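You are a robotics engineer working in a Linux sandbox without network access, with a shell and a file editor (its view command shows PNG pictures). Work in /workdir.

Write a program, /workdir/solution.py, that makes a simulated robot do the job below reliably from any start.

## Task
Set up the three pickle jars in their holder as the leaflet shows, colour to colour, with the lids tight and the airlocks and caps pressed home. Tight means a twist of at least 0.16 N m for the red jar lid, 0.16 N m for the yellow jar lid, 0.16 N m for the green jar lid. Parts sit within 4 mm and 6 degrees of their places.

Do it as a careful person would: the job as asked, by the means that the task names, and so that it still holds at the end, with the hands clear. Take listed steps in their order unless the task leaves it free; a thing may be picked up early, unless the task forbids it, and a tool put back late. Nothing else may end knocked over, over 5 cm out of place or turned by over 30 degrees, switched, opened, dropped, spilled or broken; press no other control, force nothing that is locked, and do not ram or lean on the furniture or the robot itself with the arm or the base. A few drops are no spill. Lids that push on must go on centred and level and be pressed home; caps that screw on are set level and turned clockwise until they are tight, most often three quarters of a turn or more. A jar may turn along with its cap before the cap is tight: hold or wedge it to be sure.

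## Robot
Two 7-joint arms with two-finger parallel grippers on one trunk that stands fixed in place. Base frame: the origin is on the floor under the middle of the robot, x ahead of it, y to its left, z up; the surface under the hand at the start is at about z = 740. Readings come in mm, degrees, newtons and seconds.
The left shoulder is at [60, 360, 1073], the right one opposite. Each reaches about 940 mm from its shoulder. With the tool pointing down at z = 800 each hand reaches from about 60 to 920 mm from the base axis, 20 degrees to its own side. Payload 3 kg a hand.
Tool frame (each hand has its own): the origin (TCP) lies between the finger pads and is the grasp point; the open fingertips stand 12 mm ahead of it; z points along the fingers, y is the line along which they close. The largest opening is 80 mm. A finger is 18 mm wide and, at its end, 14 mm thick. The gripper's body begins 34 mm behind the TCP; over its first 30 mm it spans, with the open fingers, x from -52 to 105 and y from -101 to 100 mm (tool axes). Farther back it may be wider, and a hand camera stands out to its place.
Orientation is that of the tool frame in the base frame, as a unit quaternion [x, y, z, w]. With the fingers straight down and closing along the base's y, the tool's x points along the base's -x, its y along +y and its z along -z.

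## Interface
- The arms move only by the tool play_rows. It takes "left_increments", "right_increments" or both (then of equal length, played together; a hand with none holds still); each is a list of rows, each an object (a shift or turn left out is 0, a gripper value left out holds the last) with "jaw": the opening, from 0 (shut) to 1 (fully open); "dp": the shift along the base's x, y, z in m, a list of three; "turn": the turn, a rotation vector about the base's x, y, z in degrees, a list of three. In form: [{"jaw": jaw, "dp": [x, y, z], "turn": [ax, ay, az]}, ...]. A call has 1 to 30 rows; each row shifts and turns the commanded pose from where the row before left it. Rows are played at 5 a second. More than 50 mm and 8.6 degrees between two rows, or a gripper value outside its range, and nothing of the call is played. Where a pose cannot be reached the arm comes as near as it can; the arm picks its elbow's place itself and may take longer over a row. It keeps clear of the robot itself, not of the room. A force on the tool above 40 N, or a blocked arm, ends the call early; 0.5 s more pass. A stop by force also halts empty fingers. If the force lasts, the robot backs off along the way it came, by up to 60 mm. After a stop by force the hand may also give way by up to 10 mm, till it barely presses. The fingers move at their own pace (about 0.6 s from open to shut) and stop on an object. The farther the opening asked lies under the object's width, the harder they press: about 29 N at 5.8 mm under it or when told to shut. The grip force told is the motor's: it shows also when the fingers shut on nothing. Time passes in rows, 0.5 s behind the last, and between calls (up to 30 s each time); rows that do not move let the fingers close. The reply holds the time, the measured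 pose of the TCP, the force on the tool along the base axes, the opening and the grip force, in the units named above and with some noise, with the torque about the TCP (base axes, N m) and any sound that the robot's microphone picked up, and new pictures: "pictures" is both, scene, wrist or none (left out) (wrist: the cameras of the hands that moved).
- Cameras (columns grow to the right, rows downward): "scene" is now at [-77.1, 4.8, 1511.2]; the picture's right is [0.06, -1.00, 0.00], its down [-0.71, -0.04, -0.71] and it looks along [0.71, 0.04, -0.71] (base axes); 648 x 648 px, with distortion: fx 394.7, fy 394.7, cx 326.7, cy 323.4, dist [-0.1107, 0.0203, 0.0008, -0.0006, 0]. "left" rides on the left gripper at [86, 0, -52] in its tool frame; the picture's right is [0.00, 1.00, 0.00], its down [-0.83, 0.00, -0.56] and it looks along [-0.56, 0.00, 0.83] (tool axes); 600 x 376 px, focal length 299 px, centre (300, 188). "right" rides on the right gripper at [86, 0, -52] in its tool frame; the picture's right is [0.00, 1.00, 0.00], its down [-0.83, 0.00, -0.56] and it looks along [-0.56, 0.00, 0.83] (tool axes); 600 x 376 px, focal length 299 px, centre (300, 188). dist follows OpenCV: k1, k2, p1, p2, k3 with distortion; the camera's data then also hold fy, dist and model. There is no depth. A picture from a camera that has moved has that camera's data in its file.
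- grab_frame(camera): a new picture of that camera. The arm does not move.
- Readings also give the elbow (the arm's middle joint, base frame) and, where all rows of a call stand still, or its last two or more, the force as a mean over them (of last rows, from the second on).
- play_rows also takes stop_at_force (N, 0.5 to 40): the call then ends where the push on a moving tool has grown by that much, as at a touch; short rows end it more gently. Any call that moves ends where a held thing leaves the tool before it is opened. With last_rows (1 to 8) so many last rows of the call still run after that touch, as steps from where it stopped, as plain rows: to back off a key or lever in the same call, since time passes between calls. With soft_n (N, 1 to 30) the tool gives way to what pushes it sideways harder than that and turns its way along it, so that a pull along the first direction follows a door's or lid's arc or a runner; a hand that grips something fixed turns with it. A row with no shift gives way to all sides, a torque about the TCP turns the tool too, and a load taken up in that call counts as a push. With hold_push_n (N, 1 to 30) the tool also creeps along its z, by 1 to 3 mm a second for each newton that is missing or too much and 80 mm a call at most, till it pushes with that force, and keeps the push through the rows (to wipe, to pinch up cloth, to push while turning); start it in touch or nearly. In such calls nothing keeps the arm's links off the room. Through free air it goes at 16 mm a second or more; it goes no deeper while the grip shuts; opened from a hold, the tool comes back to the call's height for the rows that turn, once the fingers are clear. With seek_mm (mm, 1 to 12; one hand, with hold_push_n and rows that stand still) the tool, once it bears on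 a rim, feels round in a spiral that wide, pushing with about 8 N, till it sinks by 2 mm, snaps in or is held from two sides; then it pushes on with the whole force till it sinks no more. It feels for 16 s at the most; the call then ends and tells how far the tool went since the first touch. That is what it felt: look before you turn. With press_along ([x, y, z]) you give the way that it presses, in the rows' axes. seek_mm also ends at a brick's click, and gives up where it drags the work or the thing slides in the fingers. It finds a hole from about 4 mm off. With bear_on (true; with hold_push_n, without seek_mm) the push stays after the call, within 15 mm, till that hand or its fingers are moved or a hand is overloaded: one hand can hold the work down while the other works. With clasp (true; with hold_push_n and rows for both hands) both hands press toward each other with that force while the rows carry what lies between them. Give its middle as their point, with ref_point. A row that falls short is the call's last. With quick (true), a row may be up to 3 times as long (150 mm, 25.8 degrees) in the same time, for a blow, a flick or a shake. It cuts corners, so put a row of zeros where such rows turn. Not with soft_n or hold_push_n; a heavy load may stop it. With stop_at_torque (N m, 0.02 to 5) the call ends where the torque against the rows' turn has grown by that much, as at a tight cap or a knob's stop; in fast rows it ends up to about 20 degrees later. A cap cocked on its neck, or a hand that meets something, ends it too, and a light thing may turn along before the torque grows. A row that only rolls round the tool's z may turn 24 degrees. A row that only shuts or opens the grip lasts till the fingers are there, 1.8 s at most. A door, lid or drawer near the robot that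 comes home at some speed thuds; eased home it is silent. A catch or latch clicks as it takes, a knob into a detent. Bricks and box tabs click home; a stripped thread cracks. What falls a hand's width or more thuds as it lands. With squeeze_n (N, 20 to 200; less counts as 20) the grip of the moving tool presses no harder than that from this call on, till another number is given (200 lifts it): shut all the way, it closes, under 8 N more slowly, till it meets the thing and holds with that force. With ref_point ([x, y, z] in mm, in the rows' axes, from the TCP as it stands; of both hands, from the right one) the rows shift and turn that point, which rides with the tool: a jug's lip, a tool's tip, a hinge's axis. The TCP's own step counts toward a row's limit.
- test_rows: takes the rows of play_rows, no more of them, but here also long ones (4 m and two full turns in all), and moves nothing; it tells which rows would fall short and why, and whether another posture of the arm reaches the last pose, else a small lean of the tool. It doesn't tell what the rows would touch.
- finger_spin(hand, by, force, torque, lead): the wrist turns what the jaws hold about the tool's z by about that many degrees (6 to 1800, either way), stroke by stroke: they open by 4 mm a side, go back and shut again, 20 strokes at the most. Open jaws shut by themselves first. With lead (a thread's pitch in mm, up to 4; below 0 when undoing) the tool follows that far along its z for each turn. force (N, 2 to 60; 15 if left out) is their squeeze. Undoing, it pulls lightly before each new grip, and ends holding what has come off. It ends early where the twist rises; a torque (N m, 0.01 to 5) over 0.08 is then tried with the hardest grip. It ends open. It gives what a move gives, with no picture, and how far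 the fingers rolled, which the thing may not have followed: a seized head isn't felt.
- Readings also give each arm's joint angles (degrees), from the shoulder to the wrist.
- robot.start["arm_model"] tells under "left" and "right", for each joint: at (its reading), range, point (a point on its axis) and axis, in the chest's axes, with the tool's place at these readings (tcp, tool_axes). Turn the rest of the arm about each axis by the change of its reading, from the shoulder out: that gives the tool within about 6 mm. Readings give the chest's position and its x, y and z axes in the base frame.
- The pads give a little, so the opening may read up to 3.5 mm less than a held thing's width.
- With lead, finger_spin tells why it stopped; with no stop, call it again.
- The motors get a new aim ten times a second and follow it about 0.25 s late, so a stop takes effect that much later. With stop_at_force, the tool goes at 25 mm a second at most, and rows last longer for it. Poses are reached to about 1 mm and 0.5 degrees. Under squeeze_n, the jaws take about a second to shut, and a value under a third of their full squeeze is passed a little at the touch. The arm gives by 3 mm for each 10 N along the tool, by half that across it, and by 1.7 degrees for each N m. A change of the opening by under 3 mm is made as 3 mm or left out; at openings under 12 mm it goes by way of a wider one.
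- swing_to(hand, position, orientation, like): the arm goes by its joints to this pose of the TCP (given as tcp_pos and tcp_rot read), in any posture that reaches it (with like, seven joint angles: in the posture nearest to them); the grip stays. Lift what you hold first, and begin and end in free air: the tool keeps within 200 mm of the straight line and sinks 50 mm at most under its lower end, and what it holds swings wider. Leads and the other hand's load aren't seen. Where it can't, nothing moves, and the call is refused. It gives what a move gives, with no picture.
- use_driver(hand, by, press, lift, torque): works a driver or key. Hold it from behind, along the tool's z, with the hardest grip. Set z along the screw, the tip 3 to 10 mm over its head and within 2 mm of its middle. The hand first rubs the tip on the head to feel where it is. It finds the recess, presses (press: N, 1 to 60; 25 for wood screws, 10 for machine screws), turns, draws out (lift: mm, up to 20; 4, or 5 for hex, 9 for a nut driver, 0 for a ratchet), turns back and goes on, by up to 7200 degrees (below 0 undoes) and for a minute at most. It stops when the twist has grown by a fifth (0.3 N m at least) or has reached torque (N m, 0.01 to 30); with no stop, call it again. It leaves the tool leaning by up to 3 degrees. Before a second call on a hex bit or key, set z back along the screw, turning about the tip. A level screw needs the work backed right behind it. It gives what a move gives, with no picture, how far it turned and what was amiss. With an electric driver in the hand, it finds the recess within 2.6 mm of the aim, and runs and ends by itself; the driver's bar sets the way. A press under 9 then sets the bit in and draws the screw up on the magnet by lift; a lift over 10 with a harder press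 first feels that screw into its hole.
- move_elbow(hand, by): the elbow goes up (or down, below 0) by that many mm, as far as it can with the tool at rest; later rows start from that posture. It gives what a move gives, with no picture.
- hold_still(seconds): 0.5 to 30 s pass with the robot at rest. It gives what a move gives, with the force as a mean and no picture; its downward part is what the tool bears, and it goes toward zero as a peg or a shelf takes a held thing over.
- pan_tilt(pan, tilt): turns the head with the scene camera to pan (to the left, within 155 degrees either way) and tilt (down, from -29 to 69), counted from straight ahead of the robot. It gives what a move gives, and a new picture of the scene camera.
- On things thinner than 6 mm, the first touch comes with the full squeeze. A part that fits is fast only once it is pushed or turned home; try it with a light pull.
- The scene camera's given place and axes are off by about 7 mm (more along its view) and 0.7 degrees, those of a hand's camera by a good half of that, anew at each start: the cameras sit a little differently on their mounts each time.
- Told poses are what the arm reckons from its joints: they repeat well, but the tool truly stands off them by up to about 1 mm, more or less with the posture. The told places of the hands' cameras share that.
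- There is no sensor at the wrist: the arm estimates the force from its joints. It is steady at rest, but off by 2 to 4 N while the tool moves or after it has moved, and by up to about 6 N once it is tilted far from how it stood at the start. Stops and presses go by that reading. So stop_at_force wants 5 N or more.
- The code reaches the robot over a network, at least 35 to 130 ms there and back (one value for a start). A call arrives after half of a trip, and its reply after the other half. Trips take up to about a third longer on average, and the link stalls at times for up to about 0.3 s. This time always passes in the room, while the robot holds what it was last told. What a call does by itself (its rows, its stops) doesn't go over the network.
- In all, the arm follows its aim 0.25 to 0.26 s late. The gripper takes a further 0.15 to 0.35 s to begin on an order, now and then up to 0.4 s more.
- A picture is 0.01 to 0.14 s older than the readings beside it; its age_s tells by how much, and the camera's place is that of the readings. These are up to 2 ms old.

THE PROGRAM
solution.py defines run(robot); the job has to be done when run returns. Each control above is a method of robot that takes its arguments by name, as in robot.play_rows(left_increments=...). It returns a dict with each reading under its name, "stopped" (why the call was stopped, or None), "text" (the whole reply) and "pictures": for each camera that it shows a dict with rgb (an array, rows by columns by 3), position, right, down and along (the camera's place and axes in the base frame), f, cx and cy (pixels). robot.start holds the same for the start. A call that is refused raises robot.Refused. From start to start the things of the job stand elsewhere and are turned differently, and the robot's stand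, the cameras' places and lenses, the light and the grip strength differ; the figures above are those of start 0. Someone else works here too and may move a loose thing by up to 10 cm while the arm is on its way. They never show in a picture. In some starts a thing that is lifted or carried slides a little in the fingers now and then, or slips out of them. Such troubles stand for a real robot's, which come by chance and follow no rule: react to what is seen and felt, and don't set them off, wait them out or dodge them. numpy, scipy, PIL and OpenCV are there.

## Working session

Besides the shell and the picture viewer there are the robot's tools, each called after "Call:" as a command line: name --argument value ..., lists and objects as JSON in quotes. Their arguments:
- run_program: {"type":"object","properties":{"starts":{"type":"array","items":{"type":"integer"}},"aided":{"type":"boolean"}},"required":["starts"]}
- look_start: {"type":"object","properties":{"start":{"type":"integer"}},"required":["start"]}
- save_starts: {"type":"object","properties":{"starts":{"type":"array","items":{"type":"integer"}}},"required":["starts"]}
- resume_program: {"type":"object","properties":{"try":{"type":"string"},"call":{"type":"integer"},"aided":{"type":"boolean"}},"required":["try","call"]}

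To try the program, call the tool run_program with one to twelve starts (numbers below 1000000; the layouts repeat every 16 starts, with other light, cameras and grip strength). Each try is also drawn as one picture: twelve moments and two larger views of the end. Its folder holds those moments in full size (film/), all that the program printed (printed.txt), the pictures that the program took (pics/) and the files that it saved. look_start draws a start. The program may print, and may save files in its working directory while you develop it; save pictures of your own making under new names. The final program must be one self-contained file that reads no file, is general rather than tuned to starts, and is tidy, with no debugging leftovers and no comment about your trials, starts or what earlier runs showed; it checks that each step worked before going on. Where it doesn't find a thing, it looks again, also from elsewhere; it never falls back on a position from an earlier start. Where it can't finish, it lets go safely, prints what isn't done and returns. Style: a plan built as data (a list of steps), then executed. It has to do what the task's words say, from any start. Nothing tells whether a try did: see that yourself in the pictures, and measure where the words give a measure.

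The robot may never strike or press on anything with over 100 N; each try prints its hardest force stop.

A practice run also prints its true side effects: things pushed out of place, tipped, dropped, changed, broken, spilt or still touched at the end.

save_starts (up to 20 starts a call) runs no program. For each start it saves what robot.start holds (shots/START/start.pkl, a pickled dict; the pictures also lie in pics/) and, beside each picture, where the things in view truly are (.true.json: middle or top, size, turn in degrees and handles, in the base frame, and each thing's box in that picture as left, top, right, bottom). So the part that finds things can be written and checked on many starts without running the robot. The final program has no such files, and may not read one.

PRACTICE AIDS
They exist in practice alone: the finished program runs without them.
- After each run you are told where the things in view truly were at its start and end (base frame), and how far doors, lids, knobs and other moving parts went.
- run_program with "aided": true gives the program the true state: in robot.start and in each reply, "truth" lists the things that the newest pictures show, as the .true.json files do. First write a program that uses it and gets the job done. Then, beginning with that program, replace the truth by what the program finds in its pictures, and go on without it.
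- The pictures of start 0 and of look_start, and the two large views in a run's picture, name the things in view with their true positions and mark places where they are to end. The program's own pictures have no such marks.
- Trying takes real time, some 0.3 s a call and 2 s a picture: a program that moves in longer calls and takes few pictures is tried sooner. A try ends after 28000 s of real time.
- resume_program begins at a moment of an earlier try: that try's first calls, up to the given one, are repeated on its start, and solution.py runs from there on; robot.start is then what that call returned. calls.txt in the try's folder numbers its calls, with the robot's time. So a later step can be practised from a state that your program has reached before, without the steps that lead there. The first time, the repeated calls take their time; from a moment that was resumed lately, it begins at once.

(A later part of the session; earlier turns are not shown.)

```bash
cd /workdir && cat dev/src/10_geometry.py dev/src/20_vision.py
```

```text
"""Set up three pickle jars in their holder: jars, weights, lids, airlocks, caps.

Everything is found with the two hand cameras, by fitting the outlines of coloured models to
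the pictures. Lengths are in mm, angles in degrees, poses are 4 x 4 matrices in the base frame.
"""
from dataclasses import dataclass, replace
from functools import cache, cached_property, partial
from itertools import product

import cv2
import numpy as np
from scipy.spatial.transform import Rotation

TABLE = 740.0
HANDS = ("left", "right")
COLOURS = ("red", "yellow", "green")
UP = np.array([0.0, 0.0, 1.0])
WORK_AREA = ((250.0, 1080.0), (-640.0, 700.0))


# ---------------------------------------------------------------- poses

def spin(axis, degrees):
    """The rotation matrix for a turn about an axis."""
    axis = np.asarray(axis, float)
    return Rotation.from_rotvec(axis / np.linalg.norm(axis) * degrees, degrees=True).as_matrix()


def turned(yaw=0.0, tilt=0.0):
    """A tilt about y, then a yaw about z."""
    (cy, ct), (sy, st) = np.cos(np.radians([yaw, tilt])), np.sin(np.radians([yaw, tilt]))
    return np.array([[cy * ct, -sy, cy * st], [sy * ct, cy, sy * st], [-st, 0.0, ct]])


def pointing(yaw=0.0, tilt=0.0):
    """The tool pointing down; a positive tilt swings the fingers to the camera's side."""
    return turned(yaw, tilt + 180.0)


def pose_of(position=(0.0, 0.0, 0.0), rotation=np.eye(3)):
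    pose = np.eye(4)
    pose[:3, :3], pose[:3, 3] = rotation, position
    return pose


def shifted(pose, by):
    """Poses moved by vectors; either may be a stack."""
    by = np.asarray(by, float)
    change = np.zeros(by.shape[:-1] + (4, 4))
    change[..., :3, 3] = by
    return pose + change


def at_height(pose, z):
    return shifted(pose, UP * (z - pose[2, 3]))


def inverse(pose):
    return pose_of(-pose[:3, 3] @ pose[:3, :3], pose[:3, :3].T)


def apply(pose, points):
    """Points given in a pose's frame, in the frame outside; the pose may be a stack."""
    origin = pose[..., :3, 3] if pose.ndim == 2 else pose[..., None, :3, 3]
    return np.asarray(points, float) @ np.swapaxes(pose[..., :3, :3], -1, -2) + origin


def rotation_vector(matrix):
    return Rotation.from_matrix(matrix).as_rotvec(degrees=True)


def apart(a, b):
    """How far two poses lie from each other: (mm, degrees)."""
    return (np.linalg.norm(a[:3, 3] - b[:3, 3]),
            np.linalg.norm(rotation_vector(a[:3, :3] @ b[:3, :3].T)))


def heading(vector):
    return np.degrees(np.arctan2(vector[1], vector[0]))


def lean(pose):
    """The angle between a thing's own axis and the vertical."""
    return np.degrees(np.arccos(np.clip(pose[2, 2], -1.0, 1.0)))


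def wrapped(degrees):
    return (degrees + 180.0) % 360.0 - 180.0


def ramp(value, low, high):
    return np.clip((value - low) / (high - low), 0.0, 1.0)


# ---------------------------------------------------------------- the things

def rings(*profile, count=40):
    """Points on circles round z, given as (radius, height)."""
    angle = np.arange(count) * 2 * np.pi / count
    return np.concatenate([np.c_[r * np.cos(angle), r * np.sin(angle), np.full(count, float(z))]
                           for r, z in profile])


def corners(xs, ys, zs):
    return np.array(list(product(xs, ys, zs)), float)


def shell(xs, ys, zs, step=10.0):
    """Points all over the faces of a box."""
    spans = [np.linspace(a, b, int(np.ceil((b - a) / step)) + 1) for a, b in (xs, ys, zs)]
    points = corners(*spans)
    return points[((points == points.min(0)) | (points == points.max(0))).any(1)]


@dataclass
class Patch:
    """A convex piece of one tint ("own": the thing's colour). Higher layers hide lower ones."""
    tint: str
    points: np.ndarray
    facing: np.ndarray = None
    layer: int = 0
    least_slant: float = 0.2


@dataclass
class Rim:
    """A circle on a round wall, with the tint above (side 1) or below it (side -1)."""
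    tint: str
    radius: float
    height: float
    side: int


@dataclass
class Grip:
    """A stretch of a thing by which it can be taken."""
    width: float
    low: float
    high: float
    cost: float = 0.0
    slant: float = 180.0           # the most that the fingers may lean from the thing's top
    final: bool = True             # whether the thing can go into its seat held so
    leans: tuple = (0, 180)        # how the thing may lie to be taken so
    backs: tuple = (0, 3, 6)       # how far the TCP may stop short of the thing's axis


@dataclass
class Seat:
    """How a part sits on the one before it."""
    host: str
    height: float                  # of its origin over the host's
    depth: float                   # how far it goes in
    slant: float                   # the most that the hand may lean as it puts it in
    proud: float = 3.0             # the most that it stands out when it is merely set in


@dataclass
class Shape:
    """A kind of thing. Its origin is the middle of its foot as it stands when assembled."""
    patches: list
    solid: np.ndarray
    anchors: tuple = (0,)          # the patches whose blobs suggest where it is
    rests: tuple = (0,)            # the leans at which it can lie; the first is the usual one
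    round: bool = True
    rims: tuple = ()
    grips: tuple = ()
    seat: Seat = None

    def __post_init__(self):
        self.height = self.solid[:, 2].max()
        self.middle = UP * self.height / 2
        self.radius = np.linalg.norm(self.solid - self.middle, axis=1).max()

    def resting(self, xy, rotation, support=TABLE):
        """The pose with its middle over xy and its lowest point on the support."""
        foot = (self.solid @ rotation[2]).min()
        return pose_of([*(xy - (rotation @ self.middle)[:2]), support - foot], rotation)


POCKET = {"red": -95.0, "yellow": 0.0, "green": 95.0}
LEAFLET_FACE = turned(0, 27)
AIRLOCK_PROFILE = ((3, 0), (5, 5.5), (5, 10.4), (8.8, 10.5), (8.8, 21), (16, 33), (16, 90))

SHAPES = {
    "holder": Shape(
        [Patch(c, corners((x - 24, x + 24), (-44.5, -35.5), (34.3,)), UP, 1)
         for c, x in POCKET.items()]
        + [Patch("oak", np.r_[corners((-148, 148), (-43, 43), (34,)),
                              corners((-143, 143), (-48, 48), (34,))], UP)],
        shell((-148, 148), (-48, 48), (0, 34)), anchors=(0, 1, 2), round=False),
    "rack": Shape(
        [Patch("pale", corners((-85, 85), (-26, 26), (18,)), UP)],
        shell((-85, 85), (-26, 26), (0, 18)), round=False),
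    "leaflet": Shape(
        [Patch("paper", corners((0,), (-210, 210), (0, 297)) @ LEAFLET_FACE.T, -LEAFLET_FACE[:, 0])],
        np.r_[shell((-1, -1), (-212, 212), (0, 297)) @ LEAFLET_FACE.T,
              shell((130, 195), (-212, 212), (265, 265))], round=False),
    "jar": Shape(
        [Patch("own", corners((29.2,), (-20, 20), (46, 70)) @ turned(a).T, turned(a)[:, 0])
         for a in (0, 90, 180, 270)],
        np.r_[shell((-29, 29), (-29, 29), (0, 84)),
              rings((28, 91), (26, 98), (26, 108), (26, 118), count=24)],
        rests=(0, 90), round=False,
        grips=(Grip(54, 96.5, 118, leans=(0, 30)),
               Grip(58, 28, 83, final=False, leans=(30, 180), backs=(15, 18, 21))),
        seat=Seat("holder", 9, 25, 45)),
    "weight": Shape(
        [Patch("glass", rings((21.5, 0), (21.5, 9.8), (20.3, 11))),
         Patch("glass", rings((7, 11), (7, 26), (6, 27), count=20))],
        np.r_[rings((21.5, 0), (21.5, 11), (12, 11), count=24), rings((7, 19), (7, 27), count=12)],
        rests=(0, 90, 132, 180),
        grips=(Grip(14, 12.5, 27, slant=90), Grip(43, 0, 11, final=False)), seat=Seat("jar", 84, 34, 15)),
    "lid": Shape(
        [Patch("own", rings((29.5, 0), (29.5, 14.7))),
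         Patch("black", rings((10, 14.7), (10, 18.7), count=24), UP, 1, -0.02)],
        np.r_[rings((29.5, 0), (29.5, 14.7), (20, 14.7), count=32), rings((10, 18.7), count=12)],
        rests=(0, 90, 168, 180),
        grips=(Grip(59, 0, 18.7),), seat=Seat("jar", 106, 12, 35, 8)),
    "airlock": Shape(
        [Patch("own", rings((8.8, 21), (16, 33))),
         Patch("own", rings((8.8, 10.5), (8.8, 21), count=24)),
         Patch("grey", rings((16, 33), (16, 90))),
         Patch("grey", rings((3, 0), (5, 5.5), (5, 10.5), count=16))],
        np.r_[rings((3, 0), (8.8, 10.5), (8.8, 21), count=12),
              rings(*[(16, z) for z in np.linspace(33, 90, 8)], (8, 90), count=16)],
        rests=(90, 180),
        rims=(Rim("own", 8.8, 10.5, 1), Rim("own", 16, 33, -1),
              Rim("own", 16.2, 57.5, 1), Rim("own", 16.2, 59.5, -1)),
        grips=(Grip(32, 41, 73), Grip(32, 49, 81, 0.3), Grip(32, 57, 89, 1.0)),
        seat=Seat("lid", 8, 11, 65, 4.5)),
    "cap": Shape(
        [Patch("own", rings((19, 0), (19, 11.5), (17.8, 12.7)))],
        rings((19, 0), (19, 12.7), (9, 12.7), count=24),
        rests=(0, 90, 180),
        grips=(Grip(38, 0, 12.7),), seat=Seat("airlock", 79, 11, 50, 8)),
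}


@dataclass(eq=False)
class Thing:
    kind: str
    colour: str = None
    pose: np.ndarray = None        # None while its place is not known
    placed: bool = False           # in its seat
    fast: bool = False             # screwed tight or snapped in

    @property
    def shape(self):
        return SHAPES[self.kind]

    @property
    def name(self):
        return f"{self.colour} {self.kind}" if self.colour else self.kind

    @property
    def key(self):
        return self.kind, self.colour

    @property
    def middle(self):
        return apply(self.pose, self.shape.middle)

    @property
    def points(self):
        return apply(self.pose, self.shape.solid)

    def tint(self, part):
        return self.colour if part.tint == "own" else part.tint

    def at(self, pose):
        return replace(self, pose=pose)


# The hand as boxes in the tool frame: (x range, y range, z range).
HAND_BODY = [((-23, 23), (-102, 102), (-100, -34)), ((-52, -23), (-19, 19), (-82, -45)),
             ((23, 80), (-8, 8), (-100, -66)), ((76, 97), (-15, 15), (-86, -49)),
             ((97, 113), (-15, 15), (-86, -62)), ((-47, 47), (-95, 102), (-170, -100))]
CAMERA = np.array([86.0, 0.0, -52.0])
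CAMERA_ALONG = np.array([-0.56, 0.0, 0.83])


def finger_boxes(opening):
    pieces = [(9, 0, 14, (-2, 12)), (10, 0, 20, (-12, -2)), (11, 4, 27, (-36, -12))]
    return [((-x, x), sorted(side * (opening / 2 + y) for y in (near, far)), zs)
            for side in (-1, 1) for x, near, far, zs in pieces]


# ---------------------------------------------------------------- seeing

def log_colours(rgb):
    """Red over green, blue over green and brightness, as logarithms."""
    level = np.log(cv2.GaussianBlur(rgb.astype(np.float32), (0, 0), 0.7) + 6)
    return np.dstack([level[..., 0] - level[..., 1], level[..., 2] - level[..., 1], level[..., 1]])


# How much a pixel has each tint, from its log colours relative to the table's.
TINTS = {
    "red": lambda r, b, v: ramp(r, 0.40, 0.70) * ramp(b, -0.15, 0.05),
    "yellow": lambda r, b, v: ramp(-b, 0.30, 0.70) * ramp(v, -1.2, -0.9) * ramp(-abs(r), -0.4, -0.25),
    "green": lambda r, b, v: ramp(-r, 0.45, 0.80),
    "black": lambda r, b, v: ramp(-v, 0.6, 1.0) * ramp(-abs(r + 0.23), -0.6, -0.3) * ramp(b, -0.4, 0.0),
    "glass": lambda r, b, v: (ramp(-r - 0.13 * v, 0.06, 0.16) * ramp(-r - 0.65 * b, -0.01, 0.05)
                              * ramp(b, -0.02, 0.06) * ramp(v, -0.9, -0.6)),
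    "grey": lambda r, b, v: (ramp(b - 0.5 * r - 0.25 * v, 0.08, 0.24) * ramp(-abs(r + 0.17), -0.28, -0.18)
                             * ramp(v, -0.9, -0.6)),
    "oak": lambda r, b, v: ramp(r - 0.25 * v, 0.09, 0.19) * ramp(-v, 0.1, 0.3) * ramp(-r, -0.45, -0.3),
    "pale": lambda r, b, v: ramp(0.4 * b - r, 0.06, 0.11) * ramp(-b, -0.24, -0.18) * ramp(v, -0.2, 0.0),
    "paper": lambda r, b, v: ramp(b, 0.14, 0.24) * ramp(r, -0.25, -0.2) * ramp(v, -0.2, 0.0),
}


class Eye:
    """A hand's camera: how it truly sits against its told place, and how it sees the table."""

    def __init__(self):
        self.mount = np.eye(4)
        self.table = np.zeros(3, np.float32)


class View:
    """One picture, with the hand that took it and the things that may hide others in it."""

    def __init__(self, picture, eye, tool, opening, things=()):
        self.eye, self.tool, self.opening, self.things = eye, tool, opening, things
        self.rgb = picture["rgb"]
        axes = np.array([picture["right"], picture["down"], picture["along"]]).T
        self.told = pose_of(picture["position"], Rotation.from_matrix(axes).as_matrix())
        self.focal, self.centre = picture["f"], np.array([picture["cx"], picture["cy"]])
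        self.maps = {}

    @property
    def camera(self):
        return self.told @ self.eye.mount

    def local(self, points):
        camera = self.camera
        return (points - camera[:3, 3]) @ camera[:3, :3]

    def project(self, points):
        local = self.local(points)
        return self.focal * local[..., :2] / np.maximum(local[..., 2:], 1.0) + self.centre

    def onto(self, pixel, z):
        """Where the ray through a pixel comes down to the height z (None if it doesn't)."""
        camera = self.camera
        ray = camera[:3, :3] @ np.r_[(pixel - self.centre) / self.focal, 1.0]
        reach = (z - camera[2, 3]) / ray[2]
        return camera[:3, 3] + ray * reach if reach > 0 else None

    def map(self, tint):
        if tint not in self.maps:
            colours = cv2.split(log_colours(self.rgb) - self.eye.table)
            self.maps[tint] = (255 * TINTS[tint](*colours)).astype(np.uint8)
        return self.maps[tint]

    def free(self):
        """The pixels that the fingers and the picture's border leave free."""
        if "free" not in self.maps:
            mask = np.zeros(self.rgb.shape[:2], np.uint8)
            mask[4:-4, 4:-4] = 1
            for box in finger_boxes(self.opening):
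                pixels = self.project(apply(self.tool, corners(*box)))
                cv2.fillConvexPoly(mask, cv2.convexHull(pixels.astype(np.int32)), 0)
            self.maps["free"] = cv2.erode(mask, np.ones((5, 5), np.uint8))
        return self.maps["free"]

    def lookup(self, image, pixels):
        columns, rows = np.moveaxis(np.rint(pixels).astype(int), -1, 0)
        return image[np.clip(rows, 0, image.shape[0] - 1), np.clip(columns, 0, image.shape[1] - 1)]

    def shows(self, points):
        return (self.lookup(self.free(), self.project(points)) > 0) & (self.local(points)[..., 2] > 25)

    def unhidden(self, points, thing):
        """Which of a thing's points no other thing stands in front of."""
        pixels, keep = self.project(points), self.shows(points)
        others = [other for other in self.things if other.pose is not None and other.key != thing.key
                  and (other.kind, thing.kind) != ("jar", "weight")]
        if not others or not keep.any():
            return keep
        ray = thing.middle - self.camera[:3, 3]
        beside = np.cross([other.middle - thing.middle for other in others], ray / np.linalg.norm(ray))
        for other, distance in zip(others, np.linalg.norm(beside, axis=1)):
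            if distance < other.shape.radius + thing.shape.radius:
                solid = other.points
                higher = solid[(solid[:, 2] > points[:, 2].mean() + 2) & (self.local(solid)[:, 2] > 20)]
                if len(higher) > 2:
                    keep &= outside(pixels, hull_of(higher, self), 2.0)
        return keep

    def blobs(self, tint):
        """The middle and the area of each patch of a tint."""
        mask = cv2.morphologyEx((self.map(tint) > 127).astype(np.uint8), cv2.MORPH_CLOSE, np.ones((3, 3)))
        outlines, _ = cv2.findContours(mask, cv2.RETR_EXTERNAL, cv2.CHAIN_APPROX_SIMPLE)
        moments = [cv2.moments(cv2.convexHull(outline)) for outline in outlines]
        return [(np.array([m["m10"], m["m01"]]) / m["m00"], m["m00"]) for m in moments if m["m00"] >= 20]


def faces(patch, pose, view):
    if patch.facing is None:
        return True
    to_camera = view.camera[:3, 3] - apply(pose, patch.points.mean(0))
    return (pose[:3, :3] @ patch.facing) @ to_camera > patch.least_slant * np.linalg.norm(to_camera)


def hull_of(points, view):
    """The corners of a convex piece's outline (as points and pixels) and its sides' normals."""
    pixels = view.project(points)
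    order = cv2.convexHull(pixels.astype(np.float32), returnPoints=False)[:, 0]
    sides = np.roll(pixels[order], -1, 0) - pixels[order]
    lengths = np.linalg.norm(sides, axis=1) + 1e-9
    return points[order], pixels[order], np.c_[sides[:, 1], -sides[:, 0]] / lengths[:, None], lengths


def outside(pixels, hull, margin):
    _, outline, outward, _ = hull
    return (pixels @ outward.T - (outline * outward).sum(1)).max(1) > margin


def expected_edges(thing, view):
    """Where a thing's edges should show: a list of (tint, points, outward normals in the picture)."""
    if view.local(thing.middle)[2] < 40:
        return []
    hulls = [(patch, hull_of(apply(thing.pose, patch.points), view))
             for patch in thing.shape.patches if faces(patch, thing.pose, view)]
    edges = []
    for patch, (tips, _, normals, lengths) in hulls:
        ends = np.cumsum(lengths)
        along = np.arange(1.0, ends[-1], np.clip(ends[-1] / 120, 2.0, 8.0))
        side = np.searchsorted(ends, along)
        share = (1 - (ends[side] - along) / lengths[side])[:, None]
        points = tips[side] * (1 - share) + np.roll(tips, -1, 0)[side] * share
        pixels, keep = view.project(points), view.unhidden(points, thing)
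        for other, hull in hulls:
            if other is not patch and other.layer >= patch.layer:
                keep &= outside(pixels, hull, 1.2)
        edges.append((thing.tint(patch), points[keep], normals[side][keep]))
    for rim in thing.shape.rims if view.local(thing.middle)[2] < 190 else ():
        points = apply(thing.pose, rings((rim.radius, rim.height), count=72))
        radial = (points - points.mean(0)) / rim.radius
        to_camera = view.camera[:3, 3] - points
        keep = (radial * to_camera).sum(1) > 0.4 * np.linalg.norm(to_camera, axis=1)
        keep &= view.unhidden(points, thing)
        pixels = view.project(points)
        normals = (np.roll(pixels, -1, 0) - np.roll(pixels, 1, 0))[:, ::-1] * [1, -1]
        outward = view.project(points - rim.side * thing.pose[:3, 2]) - pixels
        normals *= (np.sign((normals * outward).sum(1)) / (np.linalg.norm(normals, axis=1) + 1e-9))[:, None]
        edges.append((thing.tint(rim), points[keep], normals[keep]))
    return [edge for edge in edges if len(edge[1]) > 2]


def edge_offsets(view, tint, pixels, normals, reach):
    """How far along each normal the tint ends, to a fraction of a pixel (NaN where it doesn't)."""
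    steps = np.arange(-reach - 3, reach + 3.1, 0.5)
    grid = (pixels[:, None] + steps[:, None] * normals[:, None]).astype(np.float32)
    share, colour = (cv2.remap(image, grid, None, cv2.INTER_LINEAR, borderMode=cv2.BORDER_REPLICATE)
                     .astype(float) for image in (view.map(tint), view.rgb))
    inner = np.arange(6, len(steps) - 6)
    drop = sum(share[:, inner - k] - share[:, inner + k] for k in (2, 3, 4)) / (3 * 255)
    best = np.argmax(drop - 0.15 * abs(steps[inner]) / reach, 1)
    each = np.arange(len(pixels))
    window = colour[each[:, None], inner[best][:, None] + np.arange(-4, 5)]
    contrast = window[:, 0] - window[:, -1]
    filled = ((window - window[:, -1:]) * contrast[:, None]).sum(2) / ((contrast ** 2).sum(1)[:, None] + 1e-6)
    offsets = steps[inner[best]] + (np.clip(filled, -0.2, 1.2).sum(1) - 4.5) / 2
    return np.where(drop[each, best] > 0.3, offsets, np.nan)


def edge_errors(thing, view, reach):
    """For each edge point: the point, pixels gained per mm that it moves, and pixels it is off."""
    edges = expected_edges(thing, view)
    if not edges:
        return np.zeros((0, 3)), np.zeros((0, 3)), np.zeros(0)
    errors = np.concatenate([edge_offsets(view, tint, view.project(points), normals, reach)
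                             for tint, points, normals in edges])
    points, normals = (np.concatenate([edge[k] for edge in edges]) for k in (1, 2))
    local = view.local(points)
    slopes = np.c_[normals, -(normals * local[:, :2]).sum(1) / local[:, 2]] * view.focal / local[:, 2:]
    return points, slopes @ view.camera[:3, :3].T, errors


def weighted_edges(thing, view, reach):
    """The edge points that were found, weighted so that stray ones count little."""
    points, slopes, errors = edge_errors(thing, view, reach)
    found = ~np.isnan(errors)
    weights = 0.5 / np.sqrt(1 + (errors[found] / max(0.7, reach / 2.5)) ** 2)
    return points[found], slopes[found] * weights[:, None], errors[found] * weights


def agreement(thing, view, within=1.2):
    """The share of a thing's edge points that lie on an edge of its tint, and how many there are."""
    errors = edge_errors(thing, view, 2)[2]
    return (float(np.mean(abs(errors) < within)) if len(errors) else 0.0), len(errors)


def matches(thing, view, least=0.42):
    share, count = agreement(thing, view)
    return share > least and count >= 12


def motion_rows(points, slopes, about):
    """How the edge errors change with a shift (mm) and a turn (degrees) in the axes of a pose."""
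    levers = np.radians(np.cross(points - about[:3, 3], slopes))
    return np.c_[slopes @ about[:3, :3], levers @ about[:3, :3]]


def small_move(change):
    return pose_of(change[:3], Rotation.from_rotvec(change[3:], degrees=True).as_matrix())


# How freely a fit may shift (x, y, z) and turn (about x, y, z) a thing.
ON_TABLE = (30, 30, 0.01, 0.01, 0.01, 20)
IN_FINGERS = (6, 1.5, 6, 0.5, 8, 4)
SEATED = (0.5, 0.5, 0.01, 0.01, 0.01, 0.01)
IN_STACK = (10, 10, 0.01, 0.01, 0.01, 5)
FROM_CLOSE = (30, 30, 1.0, 0.01, 0.01, 20)
ANY_WAY = (10, 10, 10, 10, 10, 10)
WIDE_REACHES = (16, 11, 7, 4, 3, 2)


def best_move(things, views, freedom, about, reaches=(8, 5, 3, 2, 2)):
    """The move of the things as one body that lays their edges on those of the pictures."""
    stiffness = 1 / np.array(freedom, float) ** 2
    change, move = np.zeros(6), np.eye(4)
    for reach in reaches:
        normal, pull = np.diag(stiffness), -stiffness * change
        for thing, view in product(things, views):
            points, slopes, errors = weighted_edges(thing.at(move @ thing.pose), view, reach)
            rows = motion_rows(points, slopes, shifted(about, about[:3, :3] @ change[:3]))
            normal, pull = normal + rows.T @ rows, pull + rows.T @ errors
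        change = change + np.linalg.solve(normal, pull)
        move = about @ small_move(change) @ inverse(about)
    return move


def fitted(thing, views, freedom=ON_TABLE, reaches=(8, 5, 3, 2, 2), about=None):
    """The thing, moved onto its edges; a round one is not turned about its own axis."""
    about = pose_of(thing.middle) if about is None else about
    pose = best_move([thing], views, freedom, about, reaches) @ thing.pose
    if thing.shape.round:
        twist = rotation_vector(thing.pose[:3, :3].T @ pose[:3, :3])[2]
        pose = pose @ pose_of(rotation=turned(-twist))
    return thing.at(pose)


def in_fingers(thing, view):
    """A held thing as it sits in the fingers, in which it may have slid or swung."""
    def fit(x=0, z=0, swing=0):
        move = view.tool @ pose_of((x, 0, z), turned(0, swing)) @ inverse(view.tool)
        return fitted(thing.at(move @ thing.pose), [view], freedom, WIDE_REACHES, view.tool)

    freedom = IN_FINGERS[:3] + (0.01,) * 3 if thing.kind == "weight" else IN_FINGERS
    found = fit()
    if matches(found, view, 0.6):
        return found
    others = [fit(x, z, swing) for x, z in ((0, 0), (-7, 0), (7, 0), (0, 7)) for swing in (0, -15, 15, -30, 30)]
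    return max([found] + others, key=lambda other: evidence(other, [view]))


def calibrate(things, views):
    """Fit the mounts of the cameras and the places of the things to all pictures at once."""
    eyes = list({id(view.eye): view.eye for view in views}.values())
    freedom = np.array([5, 5, 5, 0.6, 0.6, 0.6] * len(eyes) + list(ON_TABLE) * len(things), float)
    for reach in (9, 7, 5, 4, 3, 2, 2, 2):
        normal, pull = np.diag(1 / freedom ** 2), np.zeros(len(freedom))
        for (k, thing), view in product(enumerate(things), views):
            points, slopes, errors = weighted_edges(thing, view, reach)
            rows = np.c_[-motion_rows(points, slopes, view.camera),
                         motion_rows(points, slopes, pose_of(thing.middle))]
            slots = np.r_[np.arange(6) + 6 * eyes.index(view.eye), np.arange(6) + 6 * (len(eyes) + k)]
            normal[np.ix_(slots, slots)] += rows.T @ rows
            pull[slots] += rows.T @ errors
        change = np.linalg.solve(normal, pull).reshape(-1, 6)
        for eye, step in zip(eyes, change):
            eye.mount = eye.mount @ small_move(step)
        for thing, step in zip(things, change[len(eyes):]):
            about = pose_of(thing.middle)
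            thing.pose = about @ small_move(step) @ inverse(about) @ thing.pose
    for view in views:
        view.maps.pop("free", None)


def tint_share(thing, poses, view):
    """For each pose, how much of the thing's patches shows their tints."""
    total, count = np.zeros(len(poses)), np.zeros(len(poses))
    for patch in thing.shape.patches:
        middle = patch.points.mean(0)
        some = patch.points[::max(1, len(patch.points) // 12)]
        probes = np.concatenate([middle + (some - middle) * part for part in (0.55, 0.8)])
        points = apply(poses, probes)
        seen = view.shows(points)
        if patch.facing is not None:
            to_camera = view.camera[:3, 3] - points
            slant = ((poses[:, :3, :3] @ patch.facing)[:, None] * to_camera).sum(2)
            seen &= slant > patch.least_slant * np.linalg.norm(to_camera, axis=2)
        total += (view.lookup(view.map(thing.tint(patch)), view.project(points)) * seen).mean(1) / 255
        count += seen.mean(1)
    return total / np.maximum(count, 0.6)


def guesses(thing, view, rests, supports):
    """Rough poses of a thing: one for each blob that could be a patch of it."""
    shape = thing.shape
    for anchor, rest, support in product(shape.anchors, rests, supports):
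        patch = shape.patches[anchor]
        yaws = [0] if shape.round and rest % 180 == 0 else range(0, 360, 6)
        rolls = [0] if shape.round or rest == 0 else range(0, 360, 90)
        poses = np.array([shape.resting(np.zeros(2), turned(yaw, rest) @ turned(roll), support)
                          for yaw, roll in product(yaws, rolls)])
        middles = poses[:, :3, :3] @ patch.points.mean(0) + poses[:, :3, 3]
        for pixel, area in view.blobs(thing.tint(patch)):
            spots = [view.onto(pixel, z) for z in middles[:, 2]]
            if any(spot is None for spot in spots) or not in_work_area(spots[0]):
                continue
            moved = poses.copy()
            moved[:, :3, 3] += np.array(spots) - middles
            shares = tint_share(thing, moved, view)
            pose = moved[np.argmax(shares)]
            whole = cv2.contourArea(hull_of(apply(pose, patch.points), view)[1].astype(np.float32))
            if shares.max() > 0.45 and 0.4 < area / (whole + 1e-6) < 3.5:
                yield thing.at(pose)


def in_work_area(point):
    return all(low < value < high for value, (low, high) in zip(point, WORK_AREA))


def evidence(thing, views):
    """How well pictures bear out a thing's pose: each counts by how much of it it should show."""
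    shares = [agreement(thing, view) for view in views]
    return sum(max(share - 0.45, -0.1) * min(count / 30, 1.0) for share, count in shares)


def candidates(thing, views, rests=None, supports=(TABLE,)):
    """Where a thing may be, as (evidence, thing at that pose), the best first."""
    found = []
    for view in views:
        for guess in guesses(thing, view, rests or thing.shape.rests[:1], supports):
            guess = fitted(guess, [view], reaches=(6, 4, 3, 2))
            known = any(weight > 0.5 and alike(guess, other) for weight, other in found)
            if known or agreement(guess, view)[0] < 0.55:
                continue
            near = [other for other in views if other.shows(guess.middle)] or [view]
            guess = fitted(guess, near, reaches=(6, 5, 4, 3, 2, 2))
            found.append((evidence(guess, near), guess))
    return sorted(found, key=lambda pair: -pair[0])


def alike(a, b):
    """Whether two poses of a thing are the same as far as its symmetry lets one tell."""
    turn = {"jar": 90, "rack": 180}.get(a.kind, 360)
    twist = (heading(a.pose[:3, 1]) - heading(b.pose[:3, 1]) + turn / 2) % turn - turn / 2
    return (np.linalg.norm(a.middle - b.middle) < 6 and a.pose[:3, 2] @ b.pose[:3, 2] > 0.99
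            and (a.shape.round or abs(twist) < 8))


def find_leaflet(views):
    """The leaflet is too large to show as one blob, so its lower edge is searched for."""
    leaflet = Thing("leaflet")
    poses = np.array([pose_of((x, y, TABLE), turned(yaw)) for x, y, yaw in
                      product(range(700, 1080, 12), range(-300, 400, 14), range(-24, 25, 6))])
    paper = np.r_[corners((0,), range(-185, 186, 37), (14,)),
                  corners((0,), (-198, 198), (40, 80, 120))] @ LEAFLET_FACE.T
    beside = np.r_[corners((-14,), range(-185, 186, 37), (0,)),
                   corners((0,), (-226, 226), (15, 40, 80)) @ LEAFLET_FACE.T]
    signs = np.r_[np.ones(len(paper)), -np.ones(len(beside))]
    points = apply(poses, np.r_[paper, beside])
    scores = sum((view.lookup(view.map("paper"), view.project(points)) * view.shows(points)) @ signs
                 for view in views) / 255
    if scores.max() < len(paper):
        return None
    return fitted(leaflet.at(poses[np.argmax(scores)]), views, reaches=(10, 8, 6, 4, 3, 2)).pose
```

```bash
cd /workdir && cat dev/src/30_reach.py dev/src/40_hand.py
```

```text
# ---------------------------------------------------------------- reach and room

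class Arm:
    """An arm's chain of joints, to tell beforehand how it would take a pose."""

    LONGEST = 719.4                # from the shoulder to the wrist
    WRIST = (88.0, 207.0)          # from the wrist to the TCP: across the tool and along it

    def __init__(self, start, hand):
        model, chest = start["arm_model"][hand], np.array(start["chest axes"], float)
        self.at = np.radians(model["at"])
        self.low, self.high = np.radians(model["range"]).T
        self.points = np.array(model["point"]) @ chest + start["chest position"]
        self.axes = np.array(model["axis"]) @ chest
        self.axes /= np.linalg.norm(self.axes, axis=1)[:, None]
        self.crosses = np.array([np.cross(np.eye(3), axis) for axis in self.axes])
        self.tool = pose_of(np.array(model["tcp"]) @ chest + start["chest position"],
                            Rotation.from_matrix((np.array(model["tool_axes"]) @ chest).T).as_matrix())
        self.shoulder = self.points[0]

    def chain(self, angles):
        """For rows of joint angles: the tool's poses, and the joints' points and axes."""
        turn, shift = np.tile(np.eye(3), (len(angles), 1, 1)), np.zeros((len(angles), 3))
        points, axes = [], []
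        for point, axis, cross, by in zip(self.points, self.axes, self.crosses, (angles - self.at).T):
            points.append(turn @ point + shift)
            axes.append(turn @ axis)
            by = by[:, None, None]
            turn = turn @ (np.eye(3) + np.sin(by) * cross + (1 - np.cos(by)) * (cross @ cross))
            shift = points[-1] - turn @ point
        poses = np.tile(np.eye(4), (len(angles), 1, 1))
        poses[:, :3, :3], poses[:, :3, 3] = turn, shift
        return poses @ self.tool, np.stack(points, 1), np.stack(axes, 1)

    def solve(self, poses, steps=40):
        """Joint angles with the elbow up for these poses, and by how many mm each is missed."""
        angles = np.tile(np.radians([0.0, 20, 0, 90, 0, 60, 0]), (len(poses), 1))
        away = poses[:, :3, 3] - self.shoulder
        angles[:, 0] = np.sign(self.axes[0, 2]) * np.arctan2(away[:, 1], away[:, 0])
        tools, _, axes = self.chain(angles)
        roll = np.swapaxes(tools[:, :3, :3], 1, 2) @ poses[:, :3, :3]
        angles[:, 6] = (np.arctan2(roll[:, 1, 0] - roll[:, 0, 1], roll[:, 0, 0] + roll[:, 1, 1])
                        * np.sign((axes[:, 6] * tools[:, :3, 2]).sum(1)))
        low, high = self.low.copy(), self.high.copy()
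        low[3], low[6], high[6] = np.radians(28), -np.inf, np.inf
        for step in range(steps):
            tools, points, axes = self.chain(angles)
            turns = Rotation.from_matrix(poses[:, :3, :3] @ np.swapaxes(tools[:, :3, :3], 1, 2))
            errors = np.c_[(poses - tools)[:, :3, 3] / 300, turns.as_rotvec()]
            effects = np.concatenate([np.cross(axes, tools[:, None, :3, 3] - points) / 300, axes], 2)
            jacobians = np.swapaxes(effects, 1, 2)
            inward = np.maximum(low + 0.35 - angles, 0) - np.maximum(angles - high + 0.35, 0)
            wish = 0.6 * inward * [1, 1, 1, 0, 1, 1, 0] - angles * [0, 0, 0.15, 0, 0.02, 0, 0]
            wish = wish[..., None] * (step < steps - 8)
            change = (wish + effects @ np.linalg.solve(jacobians @ effects + 2e-4 * np.eye(6),
                                                       errors[..., None] - jacobians @ wish))[..., 0]
            change *= 0.3 / np.maximum(abs(change).max(1, keepdims=True), 0.3)
            angles = np.clip(angles + change, low, high)
        middle = (self.low[6] + self.high[6]) / 2
        angles[:, 6] = middle + np.radians(wrapped(np.degrees(angles[:, 6] - middle)))
        return angles, 300 * np.linalg.norm(errors, axis=1)

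    def leeway(self, angles):
        """How many degrees the joints are from their nearest limit."""
        return np.degrees(np.minimum(angles - self.low, self.high - angles).min(-1))

    def stretch(self, poses):
        """The least distance from the shoulder to the wrist that these poses need."""
        axis = poses[..., :3, 2]
        flange = poses[..., :3, 3] - self.WRIST[1] * axis - self.shoulder
        across = np.linalg.norm(np.cross(flange, axis), axis=-1)
        return np.hypot(across - self.WRIST[0], (flange * axis).sum(-1))

    def drawn_in(self, pose, stretch=705.0):
        """The pose, brought nearer to the shoulder as far as it takes to reach it."""
        inward = (self.shoulder - pose[:3, 3]) * [1, 1, 0]
        poses = shifted(pose, np.linspace(0, 0.5, 150)[:, None] * inward)
        return poses[np.argmax(self.stretch(poses) <= stretch)]

    def limbs(self, angles):
        """The middles of balls that hold the wrist and the forearm, which bulges inward."""
        _, points, axes = self.chain(angles)
        wrist, flange = points[:, 4], points[:, 6]
        back = axes[:, 4] * np.sign(self.axes[4] @ (self.points[3] - self.points[4]))
        inward = axes[:, 5] * -np.sign(self.axes[5, 1] * self.shoulder[1])
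        places = [*product(range(0, 360, 50), [0]), *product(range(0, 200, 50), [60])]
        return np.stack([flange] + [wrist + a * back + b * inward for a, b in places], 1)


LIMB_RADIUS = 52
BODY_POINTS = np.concatenate([shell(*box, 12 if box[2][1] > -100 else 20) for box in HAND_BODY])


def finger_points(opening):
    return np.concatenate([shell(*box, 9) for box in finger_boxes(opening)])


class Room:
    """A map of how high the things reach: what clears it can also come and go straight down."""

    CELL = 2.0
    CORNER = np.array([100.0, -800.0])
    SIZE = (580, 830)

    def __init__(self, things):
        heights = np.zeros(self.SIZE, np.float32)
        for thing in things:
            if thing.pose is not None:
                points = thing.points
                np.maximum.at(heights, self.cells(points), points[:, 2])
        self.maps = {None: cv2.morphologyEx(heights, cv2.MORPH_CLOSE, np.ones((7, 7)))}

    def cells(self, points):
        index = np.rint((points[..., :2] - self.CORNER) / self.CELL).astype(int)
        return tuple(np.clip(index[..., k], 0, self.SIZE[k] - 1) for k in (0, 1))

    def heights(self, margin):
        """The map with every thing grown by the margin."""
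        if margin not in self.maps:
            cells = round(margin / self.CELL)
            square = round(0.41 * cells)
            grown = cv2.dilate(self.maps[None], np.ones((2 * square + 1,) * 2))
            grown = cv2.dilate(grown, cv2.getStructuringElement(cv2.MORPH_CROSS, (3, 3)),
                               iterations=cells - square)
            self.maps[margin] = np.maximum(grown + margin, TABLE + 1)
        return self.maps[margin]

    def clear(self, points, margin):
        """Whether each set of points stays off the table, and off the things by the margin."""
        return (points[..., 2] >= self.heights(margin)[self.cells(points)]).all(-1)

    def tightness(self, points, radius=0):
        """A cost for each set of points that grows as it nears a thing; infinite at a touch."""
        return sum(np.where(self.clear(points, radius + margin), 0.0, cost)
                   for margin, cost in ((2, np.inf), (6, 3.0), (14, 1.0)))


# ---------------------------------------------------------------- a hand

class Trouble(Exception):
    """Something did not go as meant; the step has to be taken up anew."""


class Dropped(Trouble):
    """The thing is no longer in the fingers."""


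ROW = (48.0, 8.3)                  # the longest row: mm, degrees
GENTLE_ROW = (24.0, 7.0)
HIGH = 1100.0                      # a height of the TCP that is above everything


def between(a, b, share):
    turn = rotation_vector(b[:3, :3] @ a[:3, :3].T) * share
    return pose_of(a[:3, 3] + (b - a)[:3, 3] * share,
                   Rotation.from_rotvec(turn, degrees=True).as_matrix() @ a[:3, :3])


def line(a, b, row=ROW):
    """The poses from a (left out) to b, no more than a row apart."""
    count = max(1, int(np.ceil(max(np.divide(apart(a, b), row)))))
    return [between(a, b, k / count) for k in range(1, count + 1)]


def rows_through(start, poses):
    return [{"dp": ((b - a)[:3, 3] / 1000).tolist(), "turn": rotation_vector(b[:3, :3] @ a[:3, :3].T).tolist()}
            for a, b in zip([start, *poses], poses)]


class Hand:
    """One arm with its gripper and its camera."""

    def __init__(self, robot, name):
        self.robot, self.name = robot, name
        self.side = 1 if name == "left" else -1
        self.arm, self.eye = Arm(robot.start, name), Eye()
        self.readings = robot.start
        self.parking = pose_of((350, 500 * self.side, HIGH), pointing())
        self.held, self.hold, self.grasp = None, None, None            # what it holds, and how
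        self.sounds = ""           # what was heard since the hand last took a thing

    @property
    def pose(self):
        return pose_of(self.readings[f"{self.name}_tcp_pos"],
                       Rotation.from_quat(self.readings[f"{self.name}_tcp_rot"]).as_matrix())

    @property
    def width(self):
        return self.readings[f"{self.name}_width"]

    @property
    def angles(self):
        return np.radians(self.readings[f"{self.name}_joint angles"])

    def call(self, control, **arguments):
        """Run a control; returns why it stopped early, if it did."""
        try:
            self.readings = getattr(self.robot, control)(**arguments)
        except self.robot.Refused as refusal:
            raise Trouble(f"{control} was refused: {refusal}") from refusal
        self.sounds += " ".join(text for text in self.readings["text"].splitlines() if text.startswith("heard"))
        stopped = self.readings["stopped"]
        if self.held:
            self.held.pose = self.pose @ self.grasp
            if self.width < 4 or "left the tool" in (stopped or ""):
                raise Dropped(f"the {self.held.name} slipped out of the fingers")
        return stopped

    def carry(self, thing, hold):
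        """Note that a thing is in the fingers, where its pose says."""
        self.held, self.grasp = thing, inverse(self.pose) @ thing.pose
        self.hold = replace(hold, tool=inverse(self.grasp))

    @property
    def bulk(self):
        """Points all over the hand and its load; what was gripped askew may have swung square."""
        points = [BODY_POINTS, finger_points(self.width)]
        if self.held:
            load = apply(self.grasp, self.held.shape.solid)
            points.append(load)
            if self.hold.skew:
                about = np.cross(self.grasp[:3, 2], self.grasp[:3, 2] * [1, 0, 1])
                points += [load @ spin(about, share * abs(self.hold.skew)).T for share in (0.5, 1)]
        return np.concatenate(points)

    def play(self, rows, **options):
        return self.call("play_rows", **{f"{self.name}_increments": rows}, **options)

    def look(self, things):
        picture = self.robot.grab_frame(camera=self.name)["pictures"][self.name]
        return View(picture, self.eye, self.pose, self.width, things)

    def open(self, opening):
        self.held = None
        if abs(self.width - opening) > 2:
            self.play([{"jaw": min(opening / 80, 1.0)}])

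    def shut(self):
        self.play([{"jaw": 0.0}], squeeze_n=200)

    def follow(self, poses, **options):
        """Go through the poses; tells whether a touch ended the move."""
        while poses:
            poses = line(self.pose, poses[0]) + poses[1:]
            part, poses = poses[:30], poses[30:]
            stopped = self.play(rows_through(self.pose, part), **options)
            if stopped and "stop_at_force" in options:
                return True
            if stopped:
                raise Trouble(stopped)
            if apart(self.pose, part[-1])[0] > 8:
                raise Trouble(f"the {self.name} arm fell short of its aim")
        return False

    def glide(self, pose, row=ROW):
        distance, angle = apart(self.pose, pose)
        if distance > 0.5 or angle > 0.3:
            self.follow(line(self.pose, pose, row))

    def feel(self, pose, force, step=5.0):
        """Go slowly to a pose; tells whether the push grew by that force on the way."""
        return self.follow(line(self.pose, pose, (step, 2.0)), stop_at_force=force)

    def rise(self, by, row=ROW):
        self.glide(self.arm.drawn_in(shifted(self.pose, UP * by), 716), row)

    def reaches(self, poses):
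        """Ask the robot whether its arm can go through these poses."""
        poses = poses[::-int(np.ceil(len(poses) / 30))][::-1]
        try:
            reply = self.robot.test_rows(**{f"{self.name}_increments": rows_through(self.pose, poses)})
        except self.robot.Refused:
            return False
        return not any("fall short" in key for key in reply)

    def swing(self, pose):
        angles = self.arm.solve(pose[None])[0][0]
        stopped = self.call("swing_to", hand=self.name, position=pose[:3, 3].tolist(),
                            orientation=Rotation.from_matrix(pose[:3, :3]).as_quat().tolist(),
                            like=np.degrees(angles).tolist())
        if stopped:
            raise Trouble(stopped)

    def traverse(self, goal, height, row):
        """Level poses from over the hand to over the goal, turning the way that the wrist allows."""
        start = self.pose
        angles = np.linspace(self.angles, self.arm.solve(goal[None])[0][0], 16)
        across = self.arm.chain(angles)[0][:, :3, 1]
        yaw = wrapped(np.diff([heading(y) for y in (start[:3, 1], *across, goal[:3, 1])])).sum()
        first = at_height(start, height)
        last = at_height(pose_of(goal[:3, 3], turned(-yaw) @ goal[:3, :3]), height)
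        distance, tilt = apart(first, last)
        shares = np.linspace(0, 1, int(max(distance / row[0], (abs(yaw) + tilt) / row[1])) + 2)
        poses = [between(first, last, share) for share in shares]
        limit = max(705.0, *(self.arm.stretch(end) + 1 for end in (start, goal)))
        return [self.arm.drawn_in(pose_of(pose[:3, 3], turned(yaw * share) @ pose[:3, :3]), limit)
                for pose, share in zip(poses, shares)]

    def travel(self, goal, room):
        """Go to a pose by the lowest way that clears the room."""
        start, points, row = self.pose, self.bulk, GENTLE_ROW if self.held else ROW
        if np.all(np.less(apart(start, goal), (15, 6))):
            return self.glide(goal, row)
        lowest = max(start[2, 3], goal[2, 3])
        for height in np.arange(lowest, max(lowest, HIGH) + 60, 20):
            level = self.traverse(goal, height, row)
            dense = np.array([level[0]] + [pose for a, b in zip(level, level[1:]) for pose in line(a, b, (16, 6))])
            legs = np.array(line(start, level[0], (12, 6)) + line(goal, level[-1], (12, 6)))
            if not (room.clear(apply(dense, points), 18).all() and room.clear(apply(legs, points), 2).all()
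                    and room.clear(self.arm.limbs(self.arm.solve(dense)[0]), LIMB_RADIUS + 2).all()):
                continue
            if self.reaches(level + [goal]):
                self.glide(level[0], row)
                self.follow([pose for a, b in zip(level, level[1:]) for pose in line(a, b, row)])
                return self.glide(goal, row)
        self.vault(goal, row)

    def vault(self, goal, row=ROW):
        """Go to a pose by a swing of the joints, high over the things."""
        def above(pose):
            return self.arm.drawn_in(at_height(pose, max(pose[2, 3], HIGH)), 690)

        if self.pose[2, 3] < HIGH - 10:
            self.glide(above(self.pose), row)
        self.swing(above(goal))
        self.glide(goal, row)
```

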